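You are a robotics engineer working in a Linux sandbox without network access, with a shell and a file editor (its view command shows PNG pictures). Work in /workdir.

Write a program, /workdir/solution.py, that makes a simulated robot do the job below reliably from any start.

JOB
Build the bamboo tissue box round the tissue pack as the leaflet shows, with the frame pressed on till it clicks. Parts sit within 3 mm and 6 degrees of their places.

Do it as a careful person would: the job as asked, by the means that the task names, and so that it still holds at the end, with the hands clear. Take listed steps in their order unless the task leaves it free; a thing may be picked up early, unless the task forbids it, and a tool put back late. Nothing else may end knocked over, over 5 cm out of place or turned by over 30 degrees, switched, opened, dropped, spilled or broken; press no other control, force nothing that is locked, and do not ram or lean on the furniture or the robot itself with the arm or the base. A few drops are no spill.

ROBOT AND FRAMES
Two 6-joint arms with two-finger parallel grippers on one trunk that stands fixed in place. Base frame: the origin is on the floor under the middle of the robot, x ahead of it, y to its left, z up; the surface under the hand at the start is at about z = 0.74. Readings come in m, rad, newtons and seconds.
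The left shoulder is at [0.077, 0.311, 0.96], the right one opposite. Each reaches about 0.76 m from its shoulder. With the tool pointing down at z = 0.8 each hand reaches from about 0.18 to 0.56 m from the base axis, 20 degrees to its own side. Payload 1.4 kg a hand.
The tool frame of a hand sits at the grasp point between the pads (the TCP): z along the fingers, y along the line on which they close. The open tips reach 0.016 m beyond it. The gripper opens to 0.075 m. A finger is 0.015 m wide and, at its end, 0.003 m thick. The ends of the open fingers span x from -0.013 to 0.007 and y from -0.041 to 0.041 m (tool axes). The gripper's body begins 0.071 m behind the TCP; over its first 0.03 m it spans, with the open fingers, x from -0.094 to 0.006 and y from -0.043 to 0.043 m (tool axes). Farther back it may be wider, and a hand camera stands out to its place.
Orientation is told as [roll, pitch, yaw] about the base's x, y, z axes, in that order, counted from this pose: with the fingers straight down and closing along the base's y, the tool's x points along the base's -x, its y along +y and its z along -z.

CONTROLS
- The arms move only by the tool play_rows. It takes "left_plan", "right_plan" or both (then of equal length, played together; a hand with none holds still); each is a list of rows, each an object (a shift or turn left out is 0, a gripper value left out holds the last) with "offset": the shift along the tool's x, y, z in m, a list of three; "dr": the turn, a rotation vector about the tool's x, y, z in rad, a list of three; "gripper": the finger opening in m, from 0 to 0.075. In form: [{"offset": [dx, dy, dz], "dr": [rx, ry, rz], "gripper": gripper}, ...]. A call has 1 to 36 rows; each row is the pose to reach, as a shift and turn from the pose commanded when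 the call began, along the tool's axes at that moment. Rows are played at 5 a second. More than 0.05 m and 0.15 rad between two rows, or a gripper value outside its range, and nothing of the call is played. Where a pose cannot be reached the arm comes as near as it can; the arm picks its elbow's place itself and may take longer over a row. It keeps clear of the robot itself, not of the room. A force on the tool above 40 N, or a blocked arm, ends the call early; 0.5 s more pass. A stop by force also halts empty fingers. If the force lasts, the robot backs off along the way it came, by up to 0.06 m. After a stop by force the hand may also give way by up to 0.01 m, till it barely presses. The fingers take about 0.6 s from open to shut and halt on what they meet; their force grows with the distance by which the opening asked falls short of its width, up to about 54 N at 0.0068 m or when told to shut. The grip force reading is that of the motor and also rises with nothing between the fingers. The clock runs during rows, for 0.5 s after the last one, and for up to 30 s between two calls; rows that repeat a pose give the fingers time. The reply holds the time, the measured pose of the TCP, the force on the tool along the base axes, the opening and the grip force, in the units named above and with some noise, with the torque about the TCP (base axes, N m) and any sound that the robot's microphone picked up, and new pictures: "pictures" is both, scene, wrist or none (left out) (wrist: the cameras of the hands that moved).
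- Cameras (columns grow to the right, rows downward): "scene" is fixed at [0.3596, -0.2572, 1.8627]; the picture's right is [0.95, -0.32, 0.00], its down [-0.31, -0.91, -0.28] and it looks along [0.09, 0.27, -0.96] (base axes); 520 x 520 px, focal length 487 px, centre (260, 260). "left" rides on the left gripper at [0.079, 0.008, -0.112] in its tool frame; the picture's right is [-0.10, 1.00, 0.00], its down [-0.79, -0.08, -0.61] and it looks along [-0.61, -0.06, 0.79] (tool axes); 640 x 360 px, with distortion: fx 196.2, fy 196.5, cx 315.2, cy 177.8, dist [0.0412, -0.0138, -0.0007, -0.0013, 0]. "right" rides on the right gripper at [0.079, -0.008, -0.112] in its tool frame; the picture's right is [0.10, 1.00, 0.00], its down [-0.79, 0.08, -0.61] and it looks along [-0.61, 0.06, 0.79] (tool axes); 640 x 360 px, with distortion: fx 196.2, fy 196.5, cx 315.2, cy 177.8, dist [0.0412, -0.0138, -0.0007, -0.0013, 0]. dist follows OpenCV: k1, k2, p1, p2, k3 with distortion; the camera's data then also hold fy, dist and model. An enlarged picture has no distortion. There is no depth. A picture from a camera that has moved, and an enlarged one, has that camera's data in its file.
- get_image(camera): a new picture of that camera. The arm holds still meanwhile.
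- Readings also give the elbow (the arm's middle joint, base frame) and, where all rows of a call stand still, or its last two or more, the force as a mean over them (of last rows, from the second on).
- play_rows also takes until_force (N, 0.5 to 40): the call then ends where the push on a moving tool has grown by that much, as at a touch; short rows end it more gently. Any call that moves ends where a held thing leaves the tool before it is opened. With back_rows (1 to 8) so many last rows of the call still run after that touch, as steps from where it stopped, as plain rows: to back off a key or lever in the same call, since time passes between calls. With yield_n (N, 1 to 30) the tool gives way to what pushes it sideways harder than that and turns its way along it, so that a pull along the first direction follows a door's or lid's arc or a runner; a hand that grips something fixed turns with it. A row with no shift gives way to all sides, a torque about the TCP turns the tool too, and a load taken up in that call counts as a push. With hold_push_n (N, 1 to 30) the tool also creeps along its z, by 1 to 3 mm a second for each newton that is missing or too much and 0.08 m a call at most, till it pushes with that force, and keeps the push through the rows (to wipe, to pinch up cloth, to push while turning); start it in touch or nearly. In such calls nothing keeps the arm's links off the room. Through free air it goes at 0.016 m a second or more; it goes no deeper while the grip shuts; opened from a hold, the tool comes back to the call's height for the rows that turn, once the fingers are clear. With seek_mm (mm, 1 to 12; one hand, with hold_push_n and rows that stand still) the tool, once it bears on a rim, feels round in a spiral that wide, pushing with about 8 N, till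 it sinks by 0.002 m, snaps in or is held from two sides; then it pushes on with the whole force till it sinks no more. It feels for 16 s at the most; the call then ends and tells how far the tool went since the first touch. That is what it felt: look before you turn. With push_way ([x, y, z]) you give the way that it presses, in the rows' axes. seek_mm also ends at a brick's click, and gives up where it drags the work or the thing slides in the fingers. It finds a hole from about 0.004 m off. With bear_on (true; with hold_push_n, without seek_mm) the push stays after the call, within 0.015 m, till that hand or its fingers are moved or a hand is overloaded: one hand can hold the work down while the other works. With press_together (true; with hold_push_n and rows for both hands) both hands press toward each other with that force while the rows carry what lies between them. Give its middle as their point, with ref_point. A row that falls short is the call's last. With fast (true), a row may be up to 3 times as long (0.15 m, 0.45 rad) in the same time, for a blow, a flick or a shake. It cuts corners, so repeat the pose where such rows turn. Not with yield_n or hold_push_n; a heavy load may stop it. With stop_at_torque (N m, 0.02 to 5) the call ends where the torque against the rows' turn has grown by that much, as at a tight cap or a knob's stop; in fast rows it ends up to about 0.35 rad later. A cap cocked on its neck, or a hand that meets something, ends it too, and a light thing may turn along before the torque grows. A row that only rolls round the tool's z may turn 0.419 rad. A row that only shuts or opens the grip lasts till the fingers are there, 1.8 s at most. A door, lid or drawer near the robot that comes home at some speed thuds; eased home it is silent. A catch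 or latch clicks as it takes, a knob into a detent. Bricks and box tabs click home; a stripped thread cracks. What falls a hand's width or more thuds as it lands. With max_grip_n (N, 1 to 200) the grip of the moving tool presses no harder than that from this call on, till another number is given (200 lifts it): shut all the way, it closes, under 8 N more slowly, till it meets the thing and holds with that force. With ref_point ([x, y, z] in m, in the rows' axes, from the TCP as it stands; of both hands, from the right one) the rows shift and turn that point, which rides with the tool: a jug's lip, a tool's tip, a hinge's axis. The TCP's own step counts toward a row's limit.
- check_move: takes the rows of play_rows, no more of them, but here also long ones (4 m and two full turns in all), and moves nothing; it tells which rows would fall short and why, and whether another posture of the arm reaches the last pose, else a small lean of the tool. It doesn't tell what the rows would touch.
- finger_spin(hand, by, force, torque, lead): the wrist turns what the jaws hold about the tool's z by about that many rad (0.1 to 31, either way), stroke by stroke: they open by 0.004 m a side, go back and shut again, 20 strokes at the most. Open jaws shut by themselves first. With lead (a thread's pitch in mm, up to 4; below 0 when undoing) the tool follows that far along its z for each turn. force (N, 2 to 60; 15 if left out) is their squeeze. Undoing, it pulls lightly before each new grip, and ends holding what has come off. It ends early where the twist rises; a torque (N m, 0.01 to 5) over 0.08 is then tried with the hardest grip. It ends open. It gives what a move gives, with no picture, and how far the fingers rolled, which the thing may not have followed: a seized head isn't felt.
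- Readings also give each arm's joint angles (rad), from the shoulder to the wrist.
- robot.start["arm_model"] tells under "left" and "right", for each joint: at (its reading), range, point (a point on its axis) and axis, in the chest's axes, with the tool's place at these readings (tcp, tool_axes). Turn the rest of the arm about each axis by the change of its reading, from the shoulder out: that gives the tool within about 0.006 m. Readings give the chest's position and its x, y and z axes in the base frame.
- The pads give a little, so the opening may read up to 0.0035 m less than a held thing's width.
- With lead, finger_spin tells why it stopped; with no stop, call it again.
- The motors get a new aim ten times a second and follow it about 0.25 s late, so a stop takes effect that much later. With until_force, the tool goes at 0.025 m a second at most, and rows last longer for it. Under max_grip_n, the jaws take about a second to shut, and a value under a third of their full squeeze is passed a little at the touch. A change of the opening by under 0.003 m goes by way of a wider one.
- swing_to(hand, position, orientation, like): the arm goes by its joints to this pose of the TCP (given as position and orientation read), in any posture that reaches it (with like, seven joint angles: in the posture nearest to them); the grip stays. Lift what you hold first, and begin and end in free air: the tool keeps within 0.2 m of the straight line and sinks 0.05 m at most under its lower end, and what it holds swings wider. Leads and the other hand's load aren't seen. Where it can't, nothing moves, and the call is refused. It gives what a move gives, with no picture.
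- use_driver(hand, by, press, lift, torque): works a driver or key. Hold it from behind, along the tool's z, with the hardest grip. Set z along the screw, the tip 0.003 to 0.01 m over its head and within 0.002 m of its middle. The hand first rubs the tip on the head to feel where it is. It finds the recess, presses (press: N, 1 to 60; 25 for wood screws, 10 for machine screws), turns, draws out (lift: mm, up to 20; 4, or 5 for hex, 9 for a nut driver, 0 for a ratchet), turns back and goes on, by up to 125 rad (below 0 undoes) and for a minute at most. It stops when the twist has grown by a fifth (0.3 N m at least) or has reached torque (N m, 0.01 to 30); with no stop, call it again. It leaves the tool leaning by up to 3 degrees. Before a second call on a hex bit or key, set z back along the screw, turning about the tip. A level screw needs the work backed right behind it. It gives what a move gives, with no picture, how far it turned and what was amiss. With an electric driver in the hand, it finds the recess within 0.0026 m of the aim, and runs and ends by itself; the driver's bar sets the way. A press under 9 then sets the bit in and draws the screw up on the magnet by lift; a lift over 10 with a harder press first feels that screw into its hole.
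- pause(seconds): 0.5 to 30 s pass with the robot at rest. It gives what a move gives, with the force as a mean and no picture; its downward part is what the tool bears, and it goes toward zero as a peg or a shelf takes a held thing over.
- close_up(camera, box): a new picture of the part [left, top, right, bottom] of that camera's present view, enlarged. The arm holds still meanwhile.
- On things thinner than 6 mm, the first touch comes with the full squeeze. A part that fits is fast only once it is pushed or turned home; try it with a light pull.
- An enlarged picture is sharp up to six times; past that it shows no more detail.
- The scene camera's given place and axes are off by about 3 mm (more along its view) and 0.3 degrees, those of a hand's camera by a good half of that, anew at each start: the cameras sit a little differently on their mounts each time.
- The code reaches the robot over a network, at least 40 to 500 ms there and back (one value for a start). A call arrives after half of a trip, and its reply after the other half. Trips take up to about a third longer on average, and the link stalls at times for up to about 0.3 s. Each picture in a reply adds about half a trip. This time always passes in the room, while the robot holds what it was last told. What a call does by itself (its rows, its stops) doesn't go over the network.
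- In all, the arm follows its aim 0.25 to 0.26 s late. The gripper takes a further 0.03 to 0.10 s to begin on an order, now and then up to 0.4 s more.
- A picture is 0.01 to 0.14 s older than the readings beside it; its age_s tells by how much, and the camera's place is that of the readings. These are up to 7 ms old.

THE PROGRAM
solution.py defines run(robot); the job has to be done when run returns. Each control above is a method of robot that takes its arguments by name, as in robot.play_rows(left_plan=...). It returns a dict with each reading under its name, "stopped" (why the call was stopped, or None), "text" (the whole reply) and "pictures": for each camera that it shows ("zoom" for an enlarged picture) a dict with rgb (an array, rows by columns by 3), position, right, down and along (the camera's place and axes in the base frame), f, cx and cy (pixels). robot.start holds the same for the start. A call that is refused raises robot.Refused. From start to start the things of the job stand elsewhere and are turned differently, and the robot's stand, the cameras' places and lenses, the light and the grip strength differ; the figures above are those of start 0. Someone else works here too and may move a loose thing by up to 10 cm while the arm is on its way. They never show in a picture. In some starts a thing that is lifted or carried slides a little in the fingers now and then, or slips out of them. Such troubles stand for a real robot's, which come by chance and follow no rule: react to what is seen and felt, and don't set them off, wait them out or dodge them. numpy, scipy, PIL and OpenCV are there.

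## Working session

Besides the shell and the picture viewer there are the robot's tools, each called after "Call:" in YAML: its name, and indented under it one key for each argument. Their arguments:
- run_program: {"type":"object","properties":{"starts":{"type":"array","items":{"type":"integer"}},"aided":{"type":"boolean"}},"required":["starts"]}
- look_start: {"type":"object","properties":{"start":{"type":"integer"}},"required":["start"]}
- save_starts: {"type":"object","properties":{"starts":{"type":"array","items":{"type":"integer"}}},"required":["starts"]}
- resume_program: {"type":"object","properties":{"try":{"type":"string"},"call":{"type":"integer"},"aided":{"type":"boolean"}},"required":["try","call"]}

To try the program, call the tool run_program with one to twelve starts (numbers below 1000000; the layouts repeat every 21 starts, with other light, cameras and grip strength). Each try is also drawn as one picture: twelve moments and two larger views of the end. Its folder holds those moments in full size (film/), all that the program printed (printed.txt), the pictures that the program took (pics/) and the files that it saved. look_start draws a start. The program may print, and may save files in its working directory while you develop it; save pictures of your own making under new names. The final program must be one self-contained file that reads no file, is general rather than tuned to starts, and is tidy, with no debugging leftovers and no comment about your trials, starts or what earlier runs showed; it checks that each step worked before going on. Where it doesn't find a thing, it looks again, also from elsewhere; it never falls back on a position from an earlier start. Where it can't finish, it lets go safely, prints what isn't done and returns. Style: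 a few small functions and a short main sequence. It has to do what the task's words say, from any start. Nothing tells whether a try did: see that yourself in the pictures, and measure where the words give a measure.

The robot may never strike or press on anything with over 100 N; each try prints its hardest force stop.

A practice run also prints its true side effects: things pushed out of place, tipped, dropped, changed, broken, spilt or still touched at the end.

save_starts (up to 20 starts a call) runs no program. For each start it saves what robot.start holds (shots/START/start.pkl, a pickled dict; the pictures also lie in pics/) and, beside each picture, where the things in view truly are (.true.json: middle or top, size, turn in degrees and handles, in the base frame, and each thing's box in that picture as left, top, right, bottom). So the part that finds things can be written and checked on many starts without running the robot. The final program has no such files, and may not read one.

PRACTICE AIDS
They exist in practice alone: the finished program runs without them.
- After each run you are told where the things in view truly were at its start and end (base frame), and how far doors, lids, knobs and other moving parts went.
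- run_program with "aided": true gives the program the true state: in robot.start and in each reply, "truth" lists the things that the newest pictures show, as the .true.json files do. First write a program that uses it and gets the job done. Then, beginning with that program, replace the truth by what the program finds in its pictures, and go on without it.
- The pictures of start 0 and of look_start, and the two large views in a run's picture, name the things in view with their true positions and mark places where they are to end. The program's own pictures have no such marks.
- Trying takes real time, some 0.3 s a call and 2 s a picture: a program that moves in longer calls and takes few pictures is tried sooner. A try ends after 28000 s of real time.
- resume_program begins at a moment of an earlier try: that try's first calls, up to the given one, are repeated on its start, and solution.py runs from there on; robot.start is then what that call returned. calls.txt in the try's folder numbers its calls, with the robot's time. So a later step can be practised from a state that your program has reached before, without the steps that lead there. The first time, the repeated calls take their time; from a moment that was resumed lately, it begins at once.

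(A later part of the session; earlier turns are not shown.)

View /tmp/v.jpg

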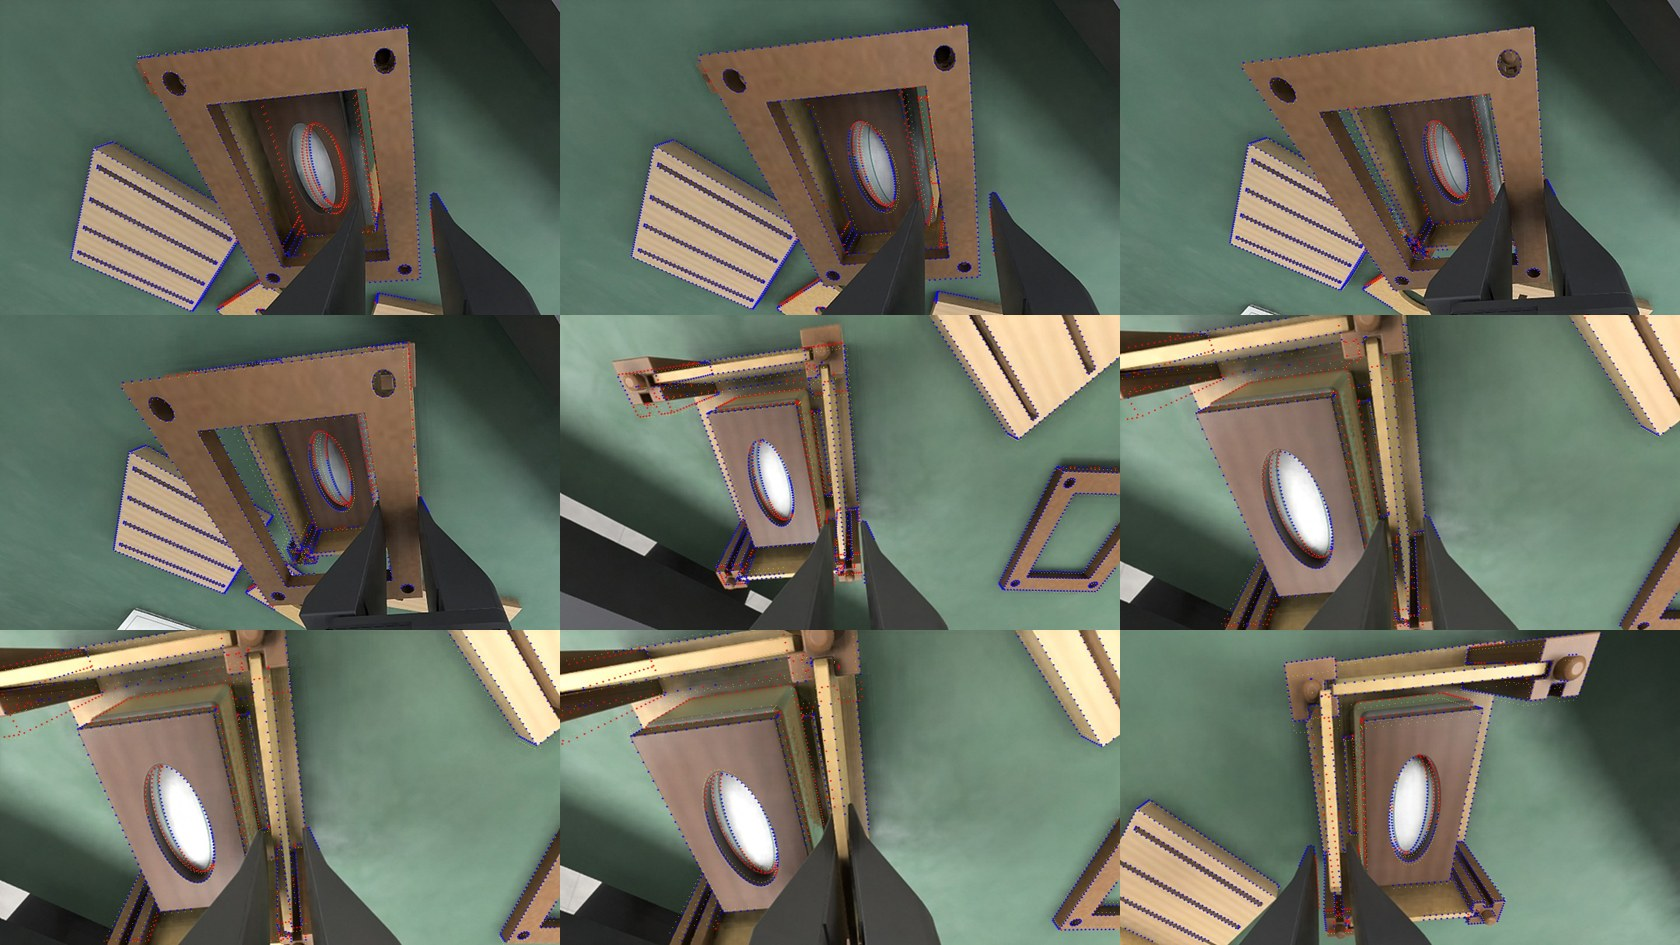

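```bash
cd /workdir; grep -n "" runs/025_start31/out.txt | awk -F: '/DROP long/{f=1} /DROP frame/{f=0} f' | grep -v "still\|play_.*F \[[-0-9., ]*\] gap [0-9. ]*$" | sed -e 's/  */ /g' | cut -c1-250 | sed -n 1,75p; grep "^TRUTH" runs/025_start31/out.txt | grep -o "post\[[^s]*" | cut -c1-130 | sed -n 4,9p
```

```text
460:DROP long start
462: #398 t828.0 play_ r n1 [0.5104, -0.1099, 0.9534] F [3.2, 1.5, 1.2] gap 0.0079 0.2 ['heard: thud']
466:TROUBLE the long slipped out
468:TRUTH board[298 2 751]y-1340t0 post[299 -88 796]y-1340t20 post[378 13 792]y-460t0 post[309 82 792]y460t0 post[216 -7 794]y1360t6 short[256 -45 807]y1350t23 short[344 48 793]y1360t0 long[511 -55 797]y-900t0 long[578 -95 783]y-900t0 pack[298 0 781]
474: find_at long [(0.02, 2)]
475: find_at long [(0.1, 1), (0.1, 1), (0.23, 2), (0.23, 2)]
476: find_at long [(0.06, 2), (0.06, 2), (0.22, 4), (0.22, 4), (0.09, 3), (0.09, 3)]
477: anywhere long 21.7 0.36 [291.42 12.5 811.99] True
478: anywhere long 21.6 0.94 [516.93 -58.41 755.84] True
479:SURVEY missing [] []
480:===== long
481:PLAN long ('right', 0.16, array([-3.5, 0. , 77.9]), 0.4) None
483: look079 r tool [-0.4 0.2 1. -0. -0.1 -0. ] | long 0.92/45 [-0.5 2. -3.7 -0.5 0.6 0.3]
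485: look080 r tool [ 0.8 -1.4 -0.3 0.2 -0.1 -0.1] | long 0.94/56 [ 1.2 -13.1 10.1 -3. -0.1 0.3]
488: at [ 0.2 1. 1.3 -0. 0.1 0.2] long 0
491: wide long 0.74 0.95 20.1 [-8.6 -0.7 5.7 0.5 -3.5 -0.1]
492:SHIFTED long
493: look081 r tool [-0.6 0.6 -0.1 -0.1 0.1 0.1] | long 0.95/56 [ 0.6 10.1 -2.5 3.5 -0.4 -0.1] || inhand true [ 5.2 5.1 48.7] est [ 7.1 -0.4 45. ] tilt 0
495: wide board 0.47 0.74 69.4 [-0.4 1. -0.1 -0.3 0.1 -0.1]
496:SHIFTED board
497: wide long 0.95 0.95 -0.5 [ 0.2 0.4 0.9 -0.1 0.1 0.1]
498: look082 r tool [-0.7 -0.2 -0. -0.1 -0.3 -0.1] | board 0.96/46 [-0.1 0.5 -0. 0. 0. 0.1] | long 0.95/52 [-0.3 0.2 -0.1 0.1 0.1 -0. ] || inhand true [10. 4.4 47.9] est [ 7.2 -0.2 45. ] tilt 0
500: wide board 0.48 0.73 67.8 [ 0.1 -1.3 0. -0. 0. 0.1]
501:SHIFTED board
502: wide long 0.96 0.96 0.7 [ 0.2 0.5 1.3 -0.2 0.2 0.1]
503: look083 r tool [-0.8 0.8 0.1 -0. -0.1 0.1] | board 0.95/45 [ 0.2 -0.3 -0. 0. 0. 0. ] | long 0.96/49 [-0.3 0.3 -0.1 0.2 0.1 -0. ] || inhand true [ 9.6 4.1 48. ] est [ 7.2 -0.2 45. ] tilt 0
505: tried [1.1 1.4 0. ] grip [-7.6 -0.3 6.8 0.3 -3.5 0. ]
507: down 69 top 69.8 off [0. 0. 0.] [-0.3 0.4 69.7 -0.2 0.1 -0. ] [-2.3 -0.8 0.3]
508: #436 t919.9 play_ r n18 {'until_force': 15} [0.3258, -0.0373, 0.8421] F [-2.3, -1.6, 2.6] gap 0.0027 51.1 ["stopped in row 18 (right hand): the force on the tool changed by as much as was asked; the commanded pose now lies on the row's line, as 
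509: down -2 top 3.7 off [0. 0. 0.] [-1.4 0.6 3.3 -0.1 0.4 -0. ] [-2.3 -1.6 2.6]
512: look084 r tool [ 1.3 -0.2 0.2 -0.2 0.1 -0.2] | board 0.91/58 [-0.4 0.1 0. -0. -0. -0.1] | long 0.93/32 [-0.6 0. 0.3 0. -0.1 0.1]
513:SEATED long True [-0.1 0.1 0.3 -0. -0. 0.2]
514:===== long
515:PLAN long None ('right', 1.02, array([ 6.46, -0. , 76.53]), 0.8)
518: #443 t935.6 swing r n0 [0.569, -0.1072, 0.9021] F [1.7, -1.0, -1.0] gap 0.0155 0.0 
519: look085 r tool [ 0. 0.6 0.1 0.4 0. -0. ] | rack 0.98/147 [-0.7 -0. 0. -0. -0. -0.1]
521: look086 r tool [ 0.6 -1.1 -1.1 -0.1 0. -0. ] | long 0.84/43 [ 0.2 0.5 -0. 0. -0.2 -0. ]
524: at [ 0.2 -0.2 1.5 -0. 0.1 0.2] long 0
527: wide long 0.88 0.88 1.3 [ 0.3 0.4 0.9 -0.3 0.3 0.2]
528: look087 r tool [-0. 0.2 0.4 0.1 -0. -0. ] | long 0.88/36 [-0.4 0.2 -0.1 0.2 0.3 0.1] || inhand true [24.3 5.1 35.1] est [24.7 0.2 33.7] tilt 0
530: wide long 0.94 0.93 0.6 [ 0. 0.4 0.8 -0.3 0.1 0.1]
531: look088 r tool [-0.4 0.5 0.6 -0. -0.2 -0.1] | rack 0.93/155 [-0.1 0.1 0. -0. -0. -0.1] | long 0.94/36 [-0.4 0.2 -0.1 0.1 0.3 0.1] || inhand true [24.5 4.6 34.3] est [24.7 0.2 33.6] tilt 0
533: wide long 0.94 0.92 0.6 [ 0.2 0.5 1.4 -0.4 0.3 0.2]
534: look089 r tool [ 0.1 -0.2 -0. -0. 0.1 0. ] | rack 0.94/177 [-0. 0.1 0. -0. -0. -0. ] | long 0.94/35 [-0.5 0.3 -0.2 0.2 0.4 0.2] || inhand true [24.5 4.9 34.7] est [24.7 0.2 33.7] tilt 0
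536: tried [ 0.6 -0.5 0.2] grip [ 0.7 0.5 1.7 -0.4 -0.2 0.2]
538: down 8 top 8.9 off [0. 0. 0.] [ 0.9 -0.4 8.8 0. -0.1 0. ] [-0.2 -0.1 1.2]
540: down -2 top 0.5 off [0. 0. 0.] [-0.1 -0.3 0.4 0. 0.1 0. ] [ 1.8 -1. 7.8]
543: look090 r tool [-0.2 0.3 -0.1 -0. 0.1 0.1] | rack 0.91/169 [-0. -0.1 0. -0. -0. -0.1] | long 0.90/39 [-0.5 1.1 -0.8 -0.7 -0.3 -0.1]
544:SEATED long True [-1.2 -0.5 -0.8 0.3 -0.7 -0. ]
545:PLAN long ('right', 0.0, array([ 0. , 0. , 76.6]), 0.0) None
548: look091 r tool [ 0.3 0.8 0.3 -0. 0.1 -0. ] | rack 0.98/291 [ 0. 0.1 0. -0. 0. -0.1]
550: look092 r tool [-0. -0. -0.6 0.3 -0.1 0. ] | long 0.92/59 [-0.3 -0.4 0. -0. -0.3 -0. ]
553: at [-0.5 0.8 -0.8 -0. 0.1 0. ] long 0
556: wide long 0.89 0.9 1.1 [-0.9 0.2 0.7 0.1 -0.1 -0. ]
557: look093 r tool [ 0.1 -0.4 -0.2 -0. 0.2 0. ] | long 0.89/34 [-0.2 0.8 0. 0.1 -0.1 0. ] || inhand true [-1.3 5.2 38.1] est [-0.4 0.2 38.5] tilt 1
559: wide board 0.74 0.74 -3.2 [-0.9 -1.2 0.2 -0.2 0.3 0.2]
560: wide long 0.86 0.84 7.8 [-0.6 0. -0.5 0.1 -0.3 0.1]
561: look094 r tool [-1.4 -0.1 0.4 0.1 -0.3 0.2] | board 0.95/51 [ 1. 0.2 -0. 0. 0. 0. ] | long 0.86/39 [ 0.2 0.3 0. -0.1 -0.1 -0.1] || inhand true [ 2.7 4.2 38.5] est [-0. 0.1 38.5] tilt 0
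563: wide board 0.69 0.69 -0.9 [ 0.5 0.1 -0.2 -0. 0.2 -0.1]
564: wide long 0.85 0.85 1.3 [ 1.3 -0.1 -0.8 0.2 1. -0. ]
565: look095 r tool [ 0.2 -0.2 -0.3 0.1 -0.1 -0.1] | board 0.92/55 [ 0.1 -0.2 -0. 0. 0. 0.1] | long 0.85/39 [-0.4 -0.6 0. -0.6 0.3 -0. ] || inhand true [ 2.1 4.4 39. ] est [ 0.6 0. 38.5] tilt 0
567: tried [ 0.6 -0. -0.1] grip [ 1.1 -0.1 -1.1 0.2 0.7 0. ]
569: down 69 top 69.6 off [0. 0. 0.] [ 0.6 0. 69.5 0. -0.1 -0.2] [ 0.6 1.5 -0.6]
571: down -2 top 0.1 off [0. 0. 0.] [ 0.7 -0.1 -0. -0.2 -0.1 -0.1] [-0.9 0.4 3.6]
574: wide board 0.61 0.61 -0.2 [ 0.3 1.6 -0.6 -0.2 -0.3 0.1]
575: look096 r tool [ 0.5 0.2 -0.7 -0.4 0.1 0.1] | board 0.80/81 [-1. 0.5 0. 0. 0. 0. ] | long 0.96/49 [-0.6 -0.1 -0.1 0. -0.1 0.1]
576:SEATED long True [-0.1 -0.7 -0.1 -0. -0.1 0.1]
577:===== frame
578:PLAN frame ('right', 0.0, array([ 0. , 49.5, 17.1]), 0.0) None
581: look097 r tool [-0.1 -0.1 0.3 0.2 0.1 -0. ] | frame 0.98/239 [ 0.5 -0.5 -0. 0. -0. 0.2]
583: look098 r tool [ 0.1 0.2 0.2 0.1 -0.2 0.1] | frame 0.97/246 [-0.3 -0.4 0. -0. -0. -0. ]
586: at [-0.3 -0.1 0.1 0.2 -0.1 0. ] frame 0
589: wide frame 0.95 0.96 1.2 [-0.6 -0. -0.4 0. 0.1 -0. ]
590: look099 r tool [ 0. -0.3 -0.5 -0.1 0.1 -0.1] | frame 0.95/197 [ 0.1 0.6 0.4 -0.1 -0.1 0. ] || inhand true [ -2.4 -44.9 10.6] est [ -0.3 -49.5 10.4] tilt 0
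post[416 227 794]y250t0 po
post[370 327 794]y-650t0 po
post[416 227 794]y250t0 po
post[288 -78 792]y-1350t0 po
post[309  82 792]y450t0 po
post[288 -78 792]y-1350t0 po
```

View /workdir/runs/025_start40/look101.jpg

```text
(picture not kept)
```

```bash
cd /workdir; ls; wc -l src/*.py; cat build.sh; cat src/a_kin.py src/b_shapes.py
```

```text
__pycache__
build.sh
dev
pics
runs
shots
solution.py
src
start0
util.py
  133 src/a_kin.py
  211 src/b_shapes.py
  236 src/c_vision.py
  329 src/d_bench.py
  331 src/e_arm.py
  233 src/f_plan.py
  247 src/g_steps.py
  249 src/h_build.py
   20 src/z_run.py
 1989 total
#!/bin/bash
# usage: build.sh [experiment]
cd /workdir; cat src/[a-y]_*.py ${1:-src/z_run.py} dev/dbg.py > solution.py; python3 -m py_compile solution.py
import functools
import itertools
import math
from collections import namedtuple

import cv2
import numpy as np
from numpy.linalg import inv, norm
from scipy.spatial import ConvexHull
from scipy.spatial.transform import Rotation

# ---------------------------------------------------------------- poses

X, Y, Z = np.eye(3)
DOWN = np.diag([-1.0, 1.0, -1.0])


def rot(vector):
    return cv2.Rodrigues(np.asarray(vector, float))[0]


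def rotvec(matrix):
    return Rotation.from_matrix(matrix[:3, :3]).as_rotvec()


def pose(position=(0, 0, 0), matrix=np.eye(3)):
    out = np.eye(4)
    out[:3, :3], out[:3, 3] = matrix, position
    return out


def flat(x, y, z, yaw=0.0):
    return pose((x, y, z), rot(Z * yaw))


def turned(t, quarters):
    return t @ flat(0, 0, 0, quarters * math.pi / 2)


def apply(t, points):
    return np.asarray(points, float) @ t[:3, :3].T + t[:3, 3]


def shifted(t, vector):
    return pose(t[:3, 3] + vector, t[:3, :3])


def gap_between(t, other):
    """The shift and the turn, along the base's axes, that take the other pose to this one."""
    return np.r_[t[:3, 3] - other[:3, 3], rotvec(t[:3, :3] @ other[:3, :3].T)]


def nudged(t, twist):
    return pose(t[:3, 3] + twist[:3], rot(twist[3:]) @ t[:3, :3])


def between(start, end, pace, turn=0.12):
    """Evenly spaced poses after the start, up to the end."""
    twist = gap_between(end, start)
    count = max(1, math.ceil(norm(twist[:3]) / pace), math.ceil(norm(twist[3:]) / turn))
    return [nudged(start, twist * (k + 1) / count) for k in range(count)]


def yaw_of(t):
    return math.atan2(t[1, 0], t[0, 0])


def upright(t):
    return t[2, 2] > 0.7


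def wrap(angle, period=2 * math.pi):
    return (angle + period / 2) % period - period / 2


# ---------------------------------------------------------------- arm kinematics

SIDE = {"left": 1.0, "right": -1.0}
SHOULDER = {hand: np.array([0.06, 0.3 * side, 0.96]) for hand, side in SIDE.items()}
UPPER, FORE, FORE_BEND = 0.264, math.hypot(0.245, 0.06), math.atan2(0.06, 0.245)
WRIST, HAND, HAND_OFFSET = 0.074, 0.1663, 0.044
Q_LOW = np.array([-2.583, -1.536, 0.035, -1.536, 0.035, -2.059])
Q_HIGH = np.array([3.019, 2.059, 3.054, 1.536, 3.107, 2.059])


def chain(hand, q):
    """Tool pose, and a point and the axis of each of the six joints."""
    s = SIDE[hand]
    point, frame, points, axes = SHOULDER[hand], np.eye(3), [], []
    steps = ((-s * Z, 0, (0.02, 0, 0)), (Y, 0, (0, 0, UPPER)), (Y, 1, (0.245, 0, 0.06)),
             (Y, 1, (0, 0, -WRIST)), (s * X, 1, (0, 0, 0)), (s * Z, 0, (-HAND_OFFSET, 0, -HAND)))
    for angle, (axis, square, link) in zip(q, steps):
        points.append(point)
        axes.append(frame @ axis)
        frame = frame @ rot(axis * (angle - square * math.pi / 2))
        point = point + frame @ link
    return pose(point, frame @ DOWN), np.array(points), np.array(axes)


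def forward(hand, q):
    return chain(hand, q)[0]


def inverse(hand, tool, short=0.0):
    """Joint angles for a tool pose, stretching the arm to no less than so short of full; and how much it has to spare."""
    s = SIDE[hand]
    wrist = tool[:3, 3] - HAND_OFFSET * tool[:3, 0] - HAND * tool[:3, 2] - SHOULDER[hand]
    heading = math.atan2(wrist[1], wrist[0])
    c, n = math.cos(heading), math.sin(heading)
    local = np.array([[c, n, 0], [-n, c, 0], [0, 0, 1]]) @ tool[:3, :3]
    pitch = math.atan2(-local[0, 2], -local[2, 2])
    lean = math.asin(min(1.0, max(-1.0, local[1, 2])))
    roll = yaw_of(rot(-X * lean) @ rot(-Y * pitch) @ local @ DOWN)
    out = math.hypot(wrist[0], wrist[1]) - 0.02 + WRIST * math.sin(pitch)
    up = wrist[2] + WRIST * math.cos(pitch)
    span = math.hypot(out, up)
    cosine = (min(span, UPPER + FORE - short) ** 2 - UPPER ** 2 - FORE ** 2) / (2 * UPPER * FORE)
    bend = math.acos(min(1.0, max(-1.0, cosine)))
    q2 = math.atan2(out, up) - math.atan2(FORE * math.sin(bend), UPPER + FORE * math.cos(bend))
    q3 = bend + FORE_BEND
    q = np.array([-s * heading, q2, q3, wrap(pitch - q2 - q3 + math.pi), s * lean + math.pi / 2, s * roll])
    return q, UPPER + FORE - short - span


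def twists(tool, points, axes):
    """How the tool shifts and turns for a turn about each of these axes."""
    return np.c_[np.cross(axes, tool[:3, 3] - points), axes]


def joint_shares(hand, q):
    """How the joints turn, damped near full stretch, to shift the tool along each axis."""
    rates = twists(*chain(hand, q))
    return np.linalg.solve(rates @ rates.T + 1e-4 * np.eye(6), rates[:, :3])


# ---------------------------------------------------------------- shapes of the kit (drawn in mm)

TABLE = 0.74
GREEN, WOOD, WHITE, GREY, BEYOND = range(5)


def rectangle(length, width, x=0.0, y=0.0):
    return np.array([(1, -1), (1, 1), (-1, 1), (-1, -1)]) * (length / 2, width / 2) + (x, y)


def oval(length, width, x=0.0, y=0.0, sides=24):
    angles = np.arange(sides) * 2 * math.pi / sides
    return np.c_[np.cos(angles) * length / 2 + x, np.sin(angles) * width / 2 + y]


class Shape:
    """Points along the edges of a part, for finding it, and convex solids, for what it hides or hits."""

    def __init__(self, colour=WOOD):
        self.colour, self.solids, self.corners = colour, [], []
        self.edges = np.zeros((0, 14))

    def edge(self, start, end, face, other, smooth=False):
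        start, end = np.array(start) / 1000, np.array(end) / 1000
        length = norm(end - start)
        count = max(1, round(length / (0.002 if length < 0.03 else 0.004)))
        points = start + np.outer((np.arange(count) + 0.5) / count, end - start)
        rest = np.r_[(end - start) / length, face, other, length / count, smooth]
        self.edges = np.vstack([self.edges, np.c_[points, np.tile(rest, (count, 1))]])
        return self

    def prism(self, outline, low, high, hole=False, top=True, foot=True, upright=True):
        after = np.roll(outline, -1, axis=0)
        along = after - outline
        normals = np.c_[along[:, 1], -along[:, 0], np.zeros(len(along))] / norm(along, axis=1)[:, None]
        normals = -normals if hole else normals
        for a, b, normal, before in zip(outline, after, normals, np.roll(normals, 1, axis=0)):
            if top:
                self.edge((*a, high), (*b, high), normal, Z)
            if foot:
                self.edge((*a, low), (*b, low), normal, normal if hole else -Z)
            if upright and not hole:
                self.edge((*a, low), (*a, high), normal, before, smooth=normal @ before > 0.8)
        return self

    def hull(self, points):
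        points = np.array(points) / 1000
        self.solids.append(np.unique(ConvexHull(points).equations.round(6), axis=0))
        self.corners.append(points)
        return self

    def solid(self, outline, low, high):
        return self.hull([(*p, z) for p in outline for z in (low, high)])

    def block(self, outline, low, high, **edges):
        return self.prism(outline, low, high, **edges).solid(outline, low, high)

    def ring(self, outer, inner, low, high):
        """Solids round an opening, both outlines having the same number of corners."""
        for k in range(len(outer)):
            self.solid([outer[k - 1], outer[k], inner[k], inner[k - 1]], low, high)
        return self


CORNERS = np.array([(-64, -49), (64, -49), (64, 49), (-64, 49)])
STAND_PLACES, RACK_PLACES = (-82.5, -27.5, 27.5, 82.5), (-63, -21, 21, 63)


def make_board():
    shape = Shape().block(rectangle(150, 120), 0, 16)
    for x, y in CORNERS:
        shape.prism(rectangle(10.7, 10.7, x, y), 6, 16, hole=True, foot=False)
    for y in (-33, 33):
        shape.block(rectangle(70, 6, 0, y), 16, 22, foot=False)
    return shape


def make_post():
    """Origin under the shoulder; the grooves face +x and +y."""
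    outline = np.array([(-10, -10), (10, -10), (10, -2.7), (5, -2.7), (5, 2.7), (10, 2.7), (10, 10), (2.7, 10),
                        (2.7, 5), (-2.7, 5), (-2.7, 10), (-10, 10)])
    shape = Shape().prism(outline, 0, 75, foot=False, upright=False).block(rectangle(20, 20), 0, 75, top=False)
    for side in (-2.7, 2.7):
        shape.edge((10, side, 0), (10, side, 75), X, X).edge((side, 10, 0), (side, 10, 75), Y, Y)
    shape.block(rectangle(10, 10), -10, 0, top=False)
    return shape.prism(oval(8, 8, sides=12), 75, 81, foot=False, top=False).solid(oval(8, 8, sides=6), 75, 83)


def make_stand():
    shape = Shape().block(rectangle(220, 50), 0, 18)
    for x in STAND_PLACES:
        shape.prism(rectangle(10.6, 10.6, x), 8, 18, hole=True, foot=False)
    return shape


def make_rack():
    shape = Shape().block(rectangle(132, 160), 0, 20)
    for y in RACK_PLACES:
        shape.prism(rectangle(122, 5.6, 0, y), 6, 20, hole=True, foot=False)
    return shape


def make_slotted(length, width, low, high, slot):
    shape = Shape().prism(rectangle(length, width), low, high).prism(oval(*slot), 0, high, hole=True)
    outer = np.array([(1, 0), (1, 1), (0, 1), (-1, 1), (-1, 0), (-1, -1), (0, -1), (1, -1)]) * (length / 2, width / 2)
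    return shape.ring(outer, oval(*slot, sides=8) * 1.05, low, high)


def make_pack():
    """It is rounded and green along its foot, so only its white silhouette and the oval on top are looked for."""
    def rounded(length, width):
        return np.array([corner - np.sign(corner) * cut for k, corner in enumerate(rectangle(length, width))
                         for cut in ((2, 0), (0, 2))[::(-1) ** k]])
    shape, waist, top = Shape(WHITE), rounded(104, 58), rounded(100, 54)
    along = np.roll(waist, -1, axis=0) - waist
    normals = np.c_[along[:, 1], -along[:, 0], np.zeros(8)] / norm(along, axis=1)[:, None]
    for k in range(8):
        (a, b), (c, d), normal = waist[[k - 1, k]], top[[k - 1, k]], normals[k - 1]
        shape.edge((*c, 50), (*d, 50), Z, normal + Z, True).edge((*a, 48), (*b, 48), normal, normal + Z, True)
        shape.edge((*b, 2), (*b, 48), normal, normals[k], True)
        if abs(normal[0]) > 0.9:
            shape.edge((*a, 2), (*b, 2), normal, -Z, True)
    shape.prism(oval(62.4, 20.9), 50, 50, hole=True, foot=False)
    return shape.hull([(*p, z) for outline, z in ((top, 0), (waist, 2), (waist, 48), (top, 50)) for p in outline])


def make_frame():
    outer, inner = rectangle(150, 120), rectangle(108, 78)
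    shape = Shape().prism(outer, 0, 12).prism(inner, 0, 12, hole=True).ring(outer, inner, 0, 12)
    for x, y in CORNERS:
        shape.prism(oval(9.7, 9.7, x, y, 12), 0, 12, hole=True, foot=False)
    return shape


SHAPES = {
    "board": make_board(), "post": make_post(), "stand": make_stand(), "rack": make_rack(), "frame": make_frame(),
    "short": Shape().block(rectangle(87, 4), 0, 74), "long": Shape().block(rectangle(117, 4), 0, 74),
    "pack": make_pack(),
    "plate": make_slotted(100, 56, 0, 10, (64, 28)), "lid": make_slotted(122, 92, 6, 14, (64, 28)),
}


TIP = 0.0156
FINGER = ((14.2, -5, 2.8), (-4, -20.6, 6), (-12, -31, 9), (-36, -62, 21), (-47, -96, 25), (-75, -96, 25))


def make_finger(side):
    """From the finger's sections: how far along the tool, where its back edge lies, and how thick it is."""
    shape = Shape(GREY)
    for pair in zip(FINGER, FINGER[1:]):
        shape.hull([(x, side * y, z) for z, back, thick in pair for x in (6.5, back) for y in (0, thick)])
    (tip, back, thick), (root, wide, thicker) = FINGER[:2]
    rim = np.array([(wide, 0, root), (back, 0, tip), (6.5, 0, tip), (6.5, thick, tip), (6.5, thicker, root)]) * (1, side, 1)
    for start, end in zip(rim, rim[1:]):
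        shape.edge(start, end, X, -Z)
    return shape


FINGERS = {side: make_finger(side) for side in (-1, 1)}
PALM = Shape(GREY).solid(rectangle(104, 88, -44), -88, -56).solid(oval(60, 60, -44, sides=8), -200, -88)


class Body:
    """A part at a pose; its base is the part that it stands in or on. One that has fallen may lie askew."""

    def __init__(self, kind, at, base=None, shape=None, fallen=False):
        self.kind, self.pose, self.base, self.shape, self.fallen = kind, at, base, shape or SHAPES[kind], fallen

    def solids(self):
        return [apply(self.pose, corners) for corners in self.shape.corners]

    def points(self):
        return np.vstack(self.solids())


def gripper(tool, gap):
    fingers = [Body("finger", tool @ pose(Y * side * gap / 2), shape=FINGERS[side]) for side in (-1, 1)]
    return fingers + [Body("palm", tool, shape=PALM)]


def lattice(low, high, spacing):
    """Points on the faces of a box."""
    axes = [np.linspace(a, b, math.ceil((b - a) / spacing) + 1) for a, b in zip(low, high)]
    points = np.array(list(itertools.product(*axes)))
    return points[((points == low) | (points == high)).any(axis=1)] / 1000


@functools.cache
def hull_points(kind):
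    """Points all over the box round a part."""
    corners = np.vstack(SHAPES[kind].corners) * 1000
    return lattice(np.minimum(corners.min(axis=0), 0), corners.max(axis=0), 9)


def make_blade():
    heights, backs, thicknesses = np.array(FINGER[::-1]).T
    levels = (TIP * 1000, 8, 2, -4, -10, -16, -23, -30, -36, -42, -47, -58)
    return np.vstack([lattice((np.interp(z, heights, backs), 0, z), (6.5, np.interp(z, heights, thicknesses), z), 8) for z in levels])


BLADE = make_blade()
HOUSING = np.vstack([lattice((-95, -43, -110), (7, 43, -68), 15), lattice((-74, -30, -190), (-14, 30, -125), 15),
                     lattice((-5, -10, -128), (74, 10, -116), 15), lattice((74, -20, -132), (98, 20, -108), 15)])
LINK = 0.04 * np.array([(0, 0, -1)] + [(0.8 * math.cos(a), 0.8 * math.sin(a), -0.6) for a in np.arange(8) * math.pi / 4])


def blades(gap):
    """Points on the two fingers, in the tool's frame."""
    return np.vstack([(BLADE + Y * gap / 2) * (1, side, 1) for side in (-1, 1)])
```

```bash
cd /workdir; cat src/c_vision.py
```

```text
# ---------------------------------------------------------------- pictures


def ramp(value, low, high):
    return np.clip((value - low) / (high - low), 0, 1)


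def sample(image, pixels):
    grid = np.ascontiguousarray(pixels.reshape(-1, pixels.shape[-2], 2), np.float32)
    out = cv2.remap(image, grid, None, cv2.INTER_LINEAR, borderMode=cv2.BORDER_REPLICATE)
    return out.reshape(pixels.shape[:-1] + image.shape[2:])


def shades(colours, pixels):
    """Samples of a picture's colours; what lies beyond the bare table may have any of them."""
    out = sample(colours, pixels)
    return np.concatenate([out, np.maximum(out[..., GREEN, None], 0.6)], axis=-1)


def table_colour(rgb):
    pixels = rgb[::4, ::4].reshape(-1, 3).astype(float)
    green = (pixels[:, 1] > 1.1 * pixels[:, 0]) & (pixels[:, 1] > 1.07 * pixels[:, 2]) & (pixels[:, 1] > 30)
    return np.median(pixels[green], axis=0) if green.mean() > 0.03 else np.array([95.0, 116.0, 96.0])


class View:
    """A picture with its camera, and how much each pixel looks like table, wood, white or gripper."""

    def __init__(self, picture, camera=None):
        self.rgb, self.f, self.centre = picture["rgb"], picture["f"], np.array([picture["cx"], picture["cy"]]) - 0.5
        self.camera = camera_pose(picture) if camera is None else camera
        self.size = np.array(self.rgb.shape[1::-1])
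        self.smooth = cv2.GaussianBlur(self.rgb.astype(np.float32), (0, 0), 0.7)
        self.tint = np.log((self.smooth + 3) / (table_colour(self.rgb) + 3)).astype(np.float32)
        red, green, blue = self.tint.transpose(2, 0, 1)
        wood = ramp(red - blue, 0.14, 0.3)
        table = ramp(green - (red + blue) / 2, -0.13, -0.07) * (1 - wood)
        white = (1 - wood) * ramp(blue, 0.1, 0.35) * (1 - table * ramp(blue, 0.6, 0.4))
        self.colours = np.dstack([table * (1 - white), wood, white, (1 - wood) * (1 - table) * (1 - white)]).astype(np.float32)

    def project(self, points):
        local = (points - self.camera[:3, 3]) @ self.camera[:3, :3]
        return self.centre + self.f * local[..., :2] / np.maximum(local[..., 2:], 1e-3)

    def rays(self, pixels):
        return np.c_[(pixels - self.centre) / self.f, np.ones(len(pixels))] @ self.camera[:3, :3].T

    def slopes(self, points):
        """Pixels moved per metre moved, for each point."""
        local = (points - self.camera[:3, 3]) @ self.camera[:3, :3]
        axes = self.camera[:3, :3].T
        return self.f * (axes[:2] - local[:, :2, None] / local[:, 2:, None] * axes[2]) / local[:, 2:, None]

    def inside(self, pixels, border=3):
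        return ((pixels > border) & (pixels < self.size - 1 - border)).all(axis=-1)


def camera_pose(picture):
    axes = np.c_[picture["right"], picture["down"], picture["along"]]
    return pose(picture["position"], Rotation.from_matrix(axes).as_matrix())


def cast(origin, rays, bodies):
    """How far along each ray the first body lies, and that body's colour."""
    ground = origin + rays * (TABLE - origin[2]) / np.minimum(rays[:, 2:], -1e-6)
    nearest, colour = np.full(len(rays), np.inf), np.where((np.abs(ground[:, :2] - (0.47, 0)) < (0.28, 0.55)).all(axis=1), GREEN, BEYOND)
    for body in bodies:
        start, ways = apply(inv(body.pose), origin), rays @ body.pose[:3, :3]
        for planes in body.shape.solids:
            speed = ways @ planes[:, :3].T + 1e-12
            reach = -(planes[:, :3] @ start + planes[:, 3] + 0.0001) / speed
            enter = np.where(speed < 0, reach, -np.inf).max(axis=1)
            hit = (enter < np.where(speed > 0, reach, np.inf).min(axis=1)) & (enter > 0) & (enter < nearest)
            nearest[hit], colour[hit] = enter[hit], body.shape.colour
    return nearest, colour


class Outline:
    """The points on the bodies' edges that a camera should see, with the colour due on either side."""

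    def __init__(self, view, bodies):
        eye = view.camera[:3, 3]
        rows = []
        for index, body in enumerate(bodies):
            edges = body.shape.edges
            towards = apply(inv(body.pose), eye) - edges[:, :3]
            towards /= norm(towards, axis=1)[:, None]
            one, other = (towards * edges[:, 6:9]).sum(axis=1), (towards * edges[:, 9:12]).sum(axis=1)
            edges = edges[np.where(edges[:, 13] > 0, one * other < 0, np.maximum(one, other) > 0.02)]
            rows.append(np.c_[apply(body.pose, edges[:, :3]), edges[:, 3:6] @ body.pose[:3, :3].T, edges[:, 12],
                              np.full(len(edges), index)])
        rows = np.vstack(rows)
        rows = rows[((rows[:, :3] - eye) @ view.camera[:3, 2] > 0.03) & view.inside(view.project(rows[:, :3]))]
        sight = rows[:, :3] - eye
        rows = rows[cast(eye, sight, bodies)[0] > 1 - 0.002 / norm(sight, axis=1)]
        pixels = view.project(rows[:, :3])
        along = np.einsum("nij,nj->ni", view.slopes(rows[:, :3]), rows[:, 3:6]) * rows[:, 6:7]
        spacing = norm(along, axis=1) + 1e-9
        along /= spacing[:, None]
        normals = along[:, ::-1] * (-1, 1)
        sides = np.stack([cast(eye, view.rays(pixels + s * normals), bodies)[1] for s in (-2.5, 2.5)], axis=1)
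        own = np.array([body.shape.colour for body in bodies])[rows[:, 7].astype(int)]
        bare = np.isin(sides, (GREEN, BEYOND)).sum(axis=1)
        keep = np.where(own == GREY, bare == 1, (sides != GREY).all(axis=1) & (bare < 2))
        self.points, self.owner, self.sides = rows[keep, :3], rows[keep, 7].astype(int), sides[keep]
        self.along, self.normals = along[keep], normals[keep]
        faint = (self.sides[:, 0] == self.sides[:, 1]) | (self.sides == BEYOND).any(axis=1)
        self.weights = np.minimum(spacing[keep] / 6, 1) * np.where(faint, 0.6, 1)


def edge_candidates(view, outline, pixels, reach):
    """Offsets of the picture's edges across each outline point, and how well each of them fits it."""
    steps = np.arange(-reach - 3, reach + 4)
    lines = pixels[:, None] + steps[:, None] * outline.normals[:, None]
    profile = sum(sample(view.smooth, lines + shift * outline.along[:, None]) for shift in (-1.5, 0, 1.5)) / 3
    change = norm(profile[:, 2:] - profile[:, :-2], axis=2)
    before, peak, after = change[:, 1:-3], change[:, 2:-2], change[:, 3:-1]
    offsets = steps[3:-3] + np.clip((after - before) / (2 * (2 * peak - before - after) + 1e-6), -0.5, 0.5)
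    strength = ramp(peak / (profile[:, 3:-3].sum(axis=2) / 3 + 20), 0.035, 0.14) * (peak >= before) * (peak > after)
    colours, rows = shades(view.colours, lines), np.arange(len(pixels))
    low, high = colours[rows, :, outline.sides[:, 0]], colours[rows, :, outline.sides[:, 1]]
    match = np.maximum(low[:, :-6], low[:, 1:-5]) * np.maximum(high[:, 6:], high[:, 5:-1])
    return offsets, strength * (0.08 + 0.92 * match) * view.inside(pixels)[:, None]


class Freedom:
    """A way in which some bodies may lie off their assumed place: a spread of shifts and turns about a frame."""

    def __init__(self, bodies, frame, spread):
        spread = np.asarray(spread, float)
        self.bodies, self.frame = bodies, frame
        self.spread = spread if spread.ndim == 2 else np.diag(spread)[:, spread > 0]

    def motion(self, amount):
        twist = self.spread @ amount
        return self.frame @ pose(twist[:3], rot(twist[3:])) @ inv(self.frame)

    def rates(self, points):
        axes = self.frame[:3, :3]
        turns = np.cross((axes @ self.spread[3:]).T, (points - self.frame[:3, 3])[:, None])
        return axes @ self.spread[:3] + turns.transpose(0, 2, 1)


class Fit:
    """Moves bodies within their freedoms till their edges lie on those of the picture."""

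    def __init__(self, view, bodies, freedoms):
        self.view, self.bodies, self.freedoms = view, bodies, freedoms
        self.cuts = np.cumsum([0] + [f.spread.shape[1] for f in freedoms])
        self.amount, self.score = np.zeros(self.cuts[-1]), 0.0
        self.information = np.eye(len(self.amount))
        self.look_from(self.amount)
        if len(self.outline.points) > 8:
            trials = [self.refine(start, scales) for start, scales in self.starts()]
            best = max(trials, key=lambda trial: trial[1])[0]
            self.look_from(best)
            if len(self.outline.points) > 8:
                self.amount, self.score = self.refine(best, (1.5, 1, 0.8, 0.7, 0.7))

    def motions(self, amount=None):
        amount = self.amount if amount is None else amount
        return [f.motion(amount[a:b]) for f, a, b in zip(self.freedoms, self.cuts, self.cuts[1:])]

    def moved(self, amount):
        """The whole motion of each body; freedoms that are listed later act first."""
        out = [np.eye(4) for _ in self.bodies]
        for freedom, motion in zip(self.freedoms, self.motions(amount)):
            out = [t @ motion if body in freedom.bodies else t for t, body in zip(out, self.bodies)]
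        return np.array(out)

    def pose_of(self, body):
        return self.moved(self.amount)[self.bodies.index(body)] @ body.pose

    def look_from(self, amount):
        moved = self.moved(amount)
        line = self.outline = Outline(self.view, [Body(b.kind, t @ b.pose, shape=b.shape) for t, b in zip(moved, self.bodies)])
        back = inv(moved)[line.owner]
        self.rest = np.einsum("nij,nj->ni", back[:, :3, :3], line.points) + back[:, :3, 3]
        rates = [f.rates(self.rest) * np.array([b in f.bodies for b in self.bodies])[line.owner, None, None]
                 for f in self.freedoms]
        self.rates = self.view.slopes(line.points) @ np.concatenate(rates, axis=2)
        self.found = np.zeros(len(line.points))

    def pixels(self, amount):
        moved = self.moved(amount)[self.outline.owner]
        return self.view.project(np.einsum("nij,nj->ni", moved[:, :3, :3], self.rest) + moved[:, :3, 3])

    def starts(self):
        """Guesses to refine: the assumed place and, if that is vague, the places where the colours agree best."""
        line = self.outline
        vague = np.percentile(norm(np.einsum("ni,nik->nk", line.normals, self.rates), axis=1), 75)
        out = [(self.amount, (3, 2, 1.5, 1))]
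        border = np.flatnonzero(line.sides[:, 0] != line.sides[:, 1])
        if vague < 2 or len(border) < 10:
            return out
        border = border[::max(1, len(border) // 200)]
        random, pixels = np.random.default_rng(0), self.pixels(self.amount)[border]
        guesses, step = np.zeros((1, len(self.amount))), 1.3 * (np.abs(self.rates[border]).max(axis=(0, 1)) > vague / 4)
        for blur in (vague / 3, vague / 6, vague / 12):
            colours = cv2.GaussianBlur(self.view.colours, (0, 0), max(1.0, blur))
            guesses = guesses[random.integers(len(guesses), size=1500)] + step * random.normal(size=(1500, len(self.amount)))
            moved = pixels + np.einsum("nik,gk->gni", self.rates[border], guesses)
            apart = max(2.0, blur) * line.normals[border]
            change = shades(colours, moved + apart) - shades(colours, moved - apart)
            rows = np.arange(len(border))
            agree = (change[:, rows, line.sides[border, 1]] - change[:, rows, line.sides[border, 0]]) @ line.weights[border]
            order = np.argsort(0.3 * (guesses ** 2).sum(axis=1) - agree)
            guesses, step = guesses[order[:25]], step / 3.5
        return out + [(guess, (4, 3, 2, 1.5, 1)) for guess in guesses[[0, 4, 12]]]

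    def refine(self, amount, scales):
        line = self.outline
        rates = np.einsum("ni,nik->nk", line.normals, self.rates)
        for scale in scales:
            offsets, fits = edge_candidates(self.view, line, self.pixels(amount), int(2.5 * scale) + 1)
            start = amount
            for _ in range(4):
                near = fits * np.exp(-0.5 * ((offsets - (rates @ (amount - start))[:, None]) / scale) ** 2)
                total = near.sum(axis=1)
                weights = line.weights * total / (total + 0.15) / max(scale, 1) ** 2
                wanted = (near * offsets).sum(axis=1) / (total + 1e-9)
                self.information = (rates.T * weights) @ rates + np.eye(len(amount))
                amount = start + np.linalg.solve(self.information, rates.T @ (weights * wanted) - start)
        self.found = np.minimum(2 * (fits * np.exp(-0.5 * ((offsets - (rates @ (amount - start))[:, None]) / 1.2) ** 2)).max(axis=1), 1)
        return amount, line.weights @ self.found - 0.5 * amount @ amount

    def seen(self, *bodies):
        """How much of these bodies' edges is in view."""
        return self.outline.weights[np.isin(self.outline.owner, [self.bodies.index(b) for b in bodies])].sum()

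    def support(self, *bodies):
        """The share of these bodies' edges in view that was found."""
        mine = np.isin(self.outline.owner, [self.bodies.index(b) for b in bodies])
        return self.outline.weights[mine] @ self.found[mine] / (self.seen(*bodies) + 2)
```

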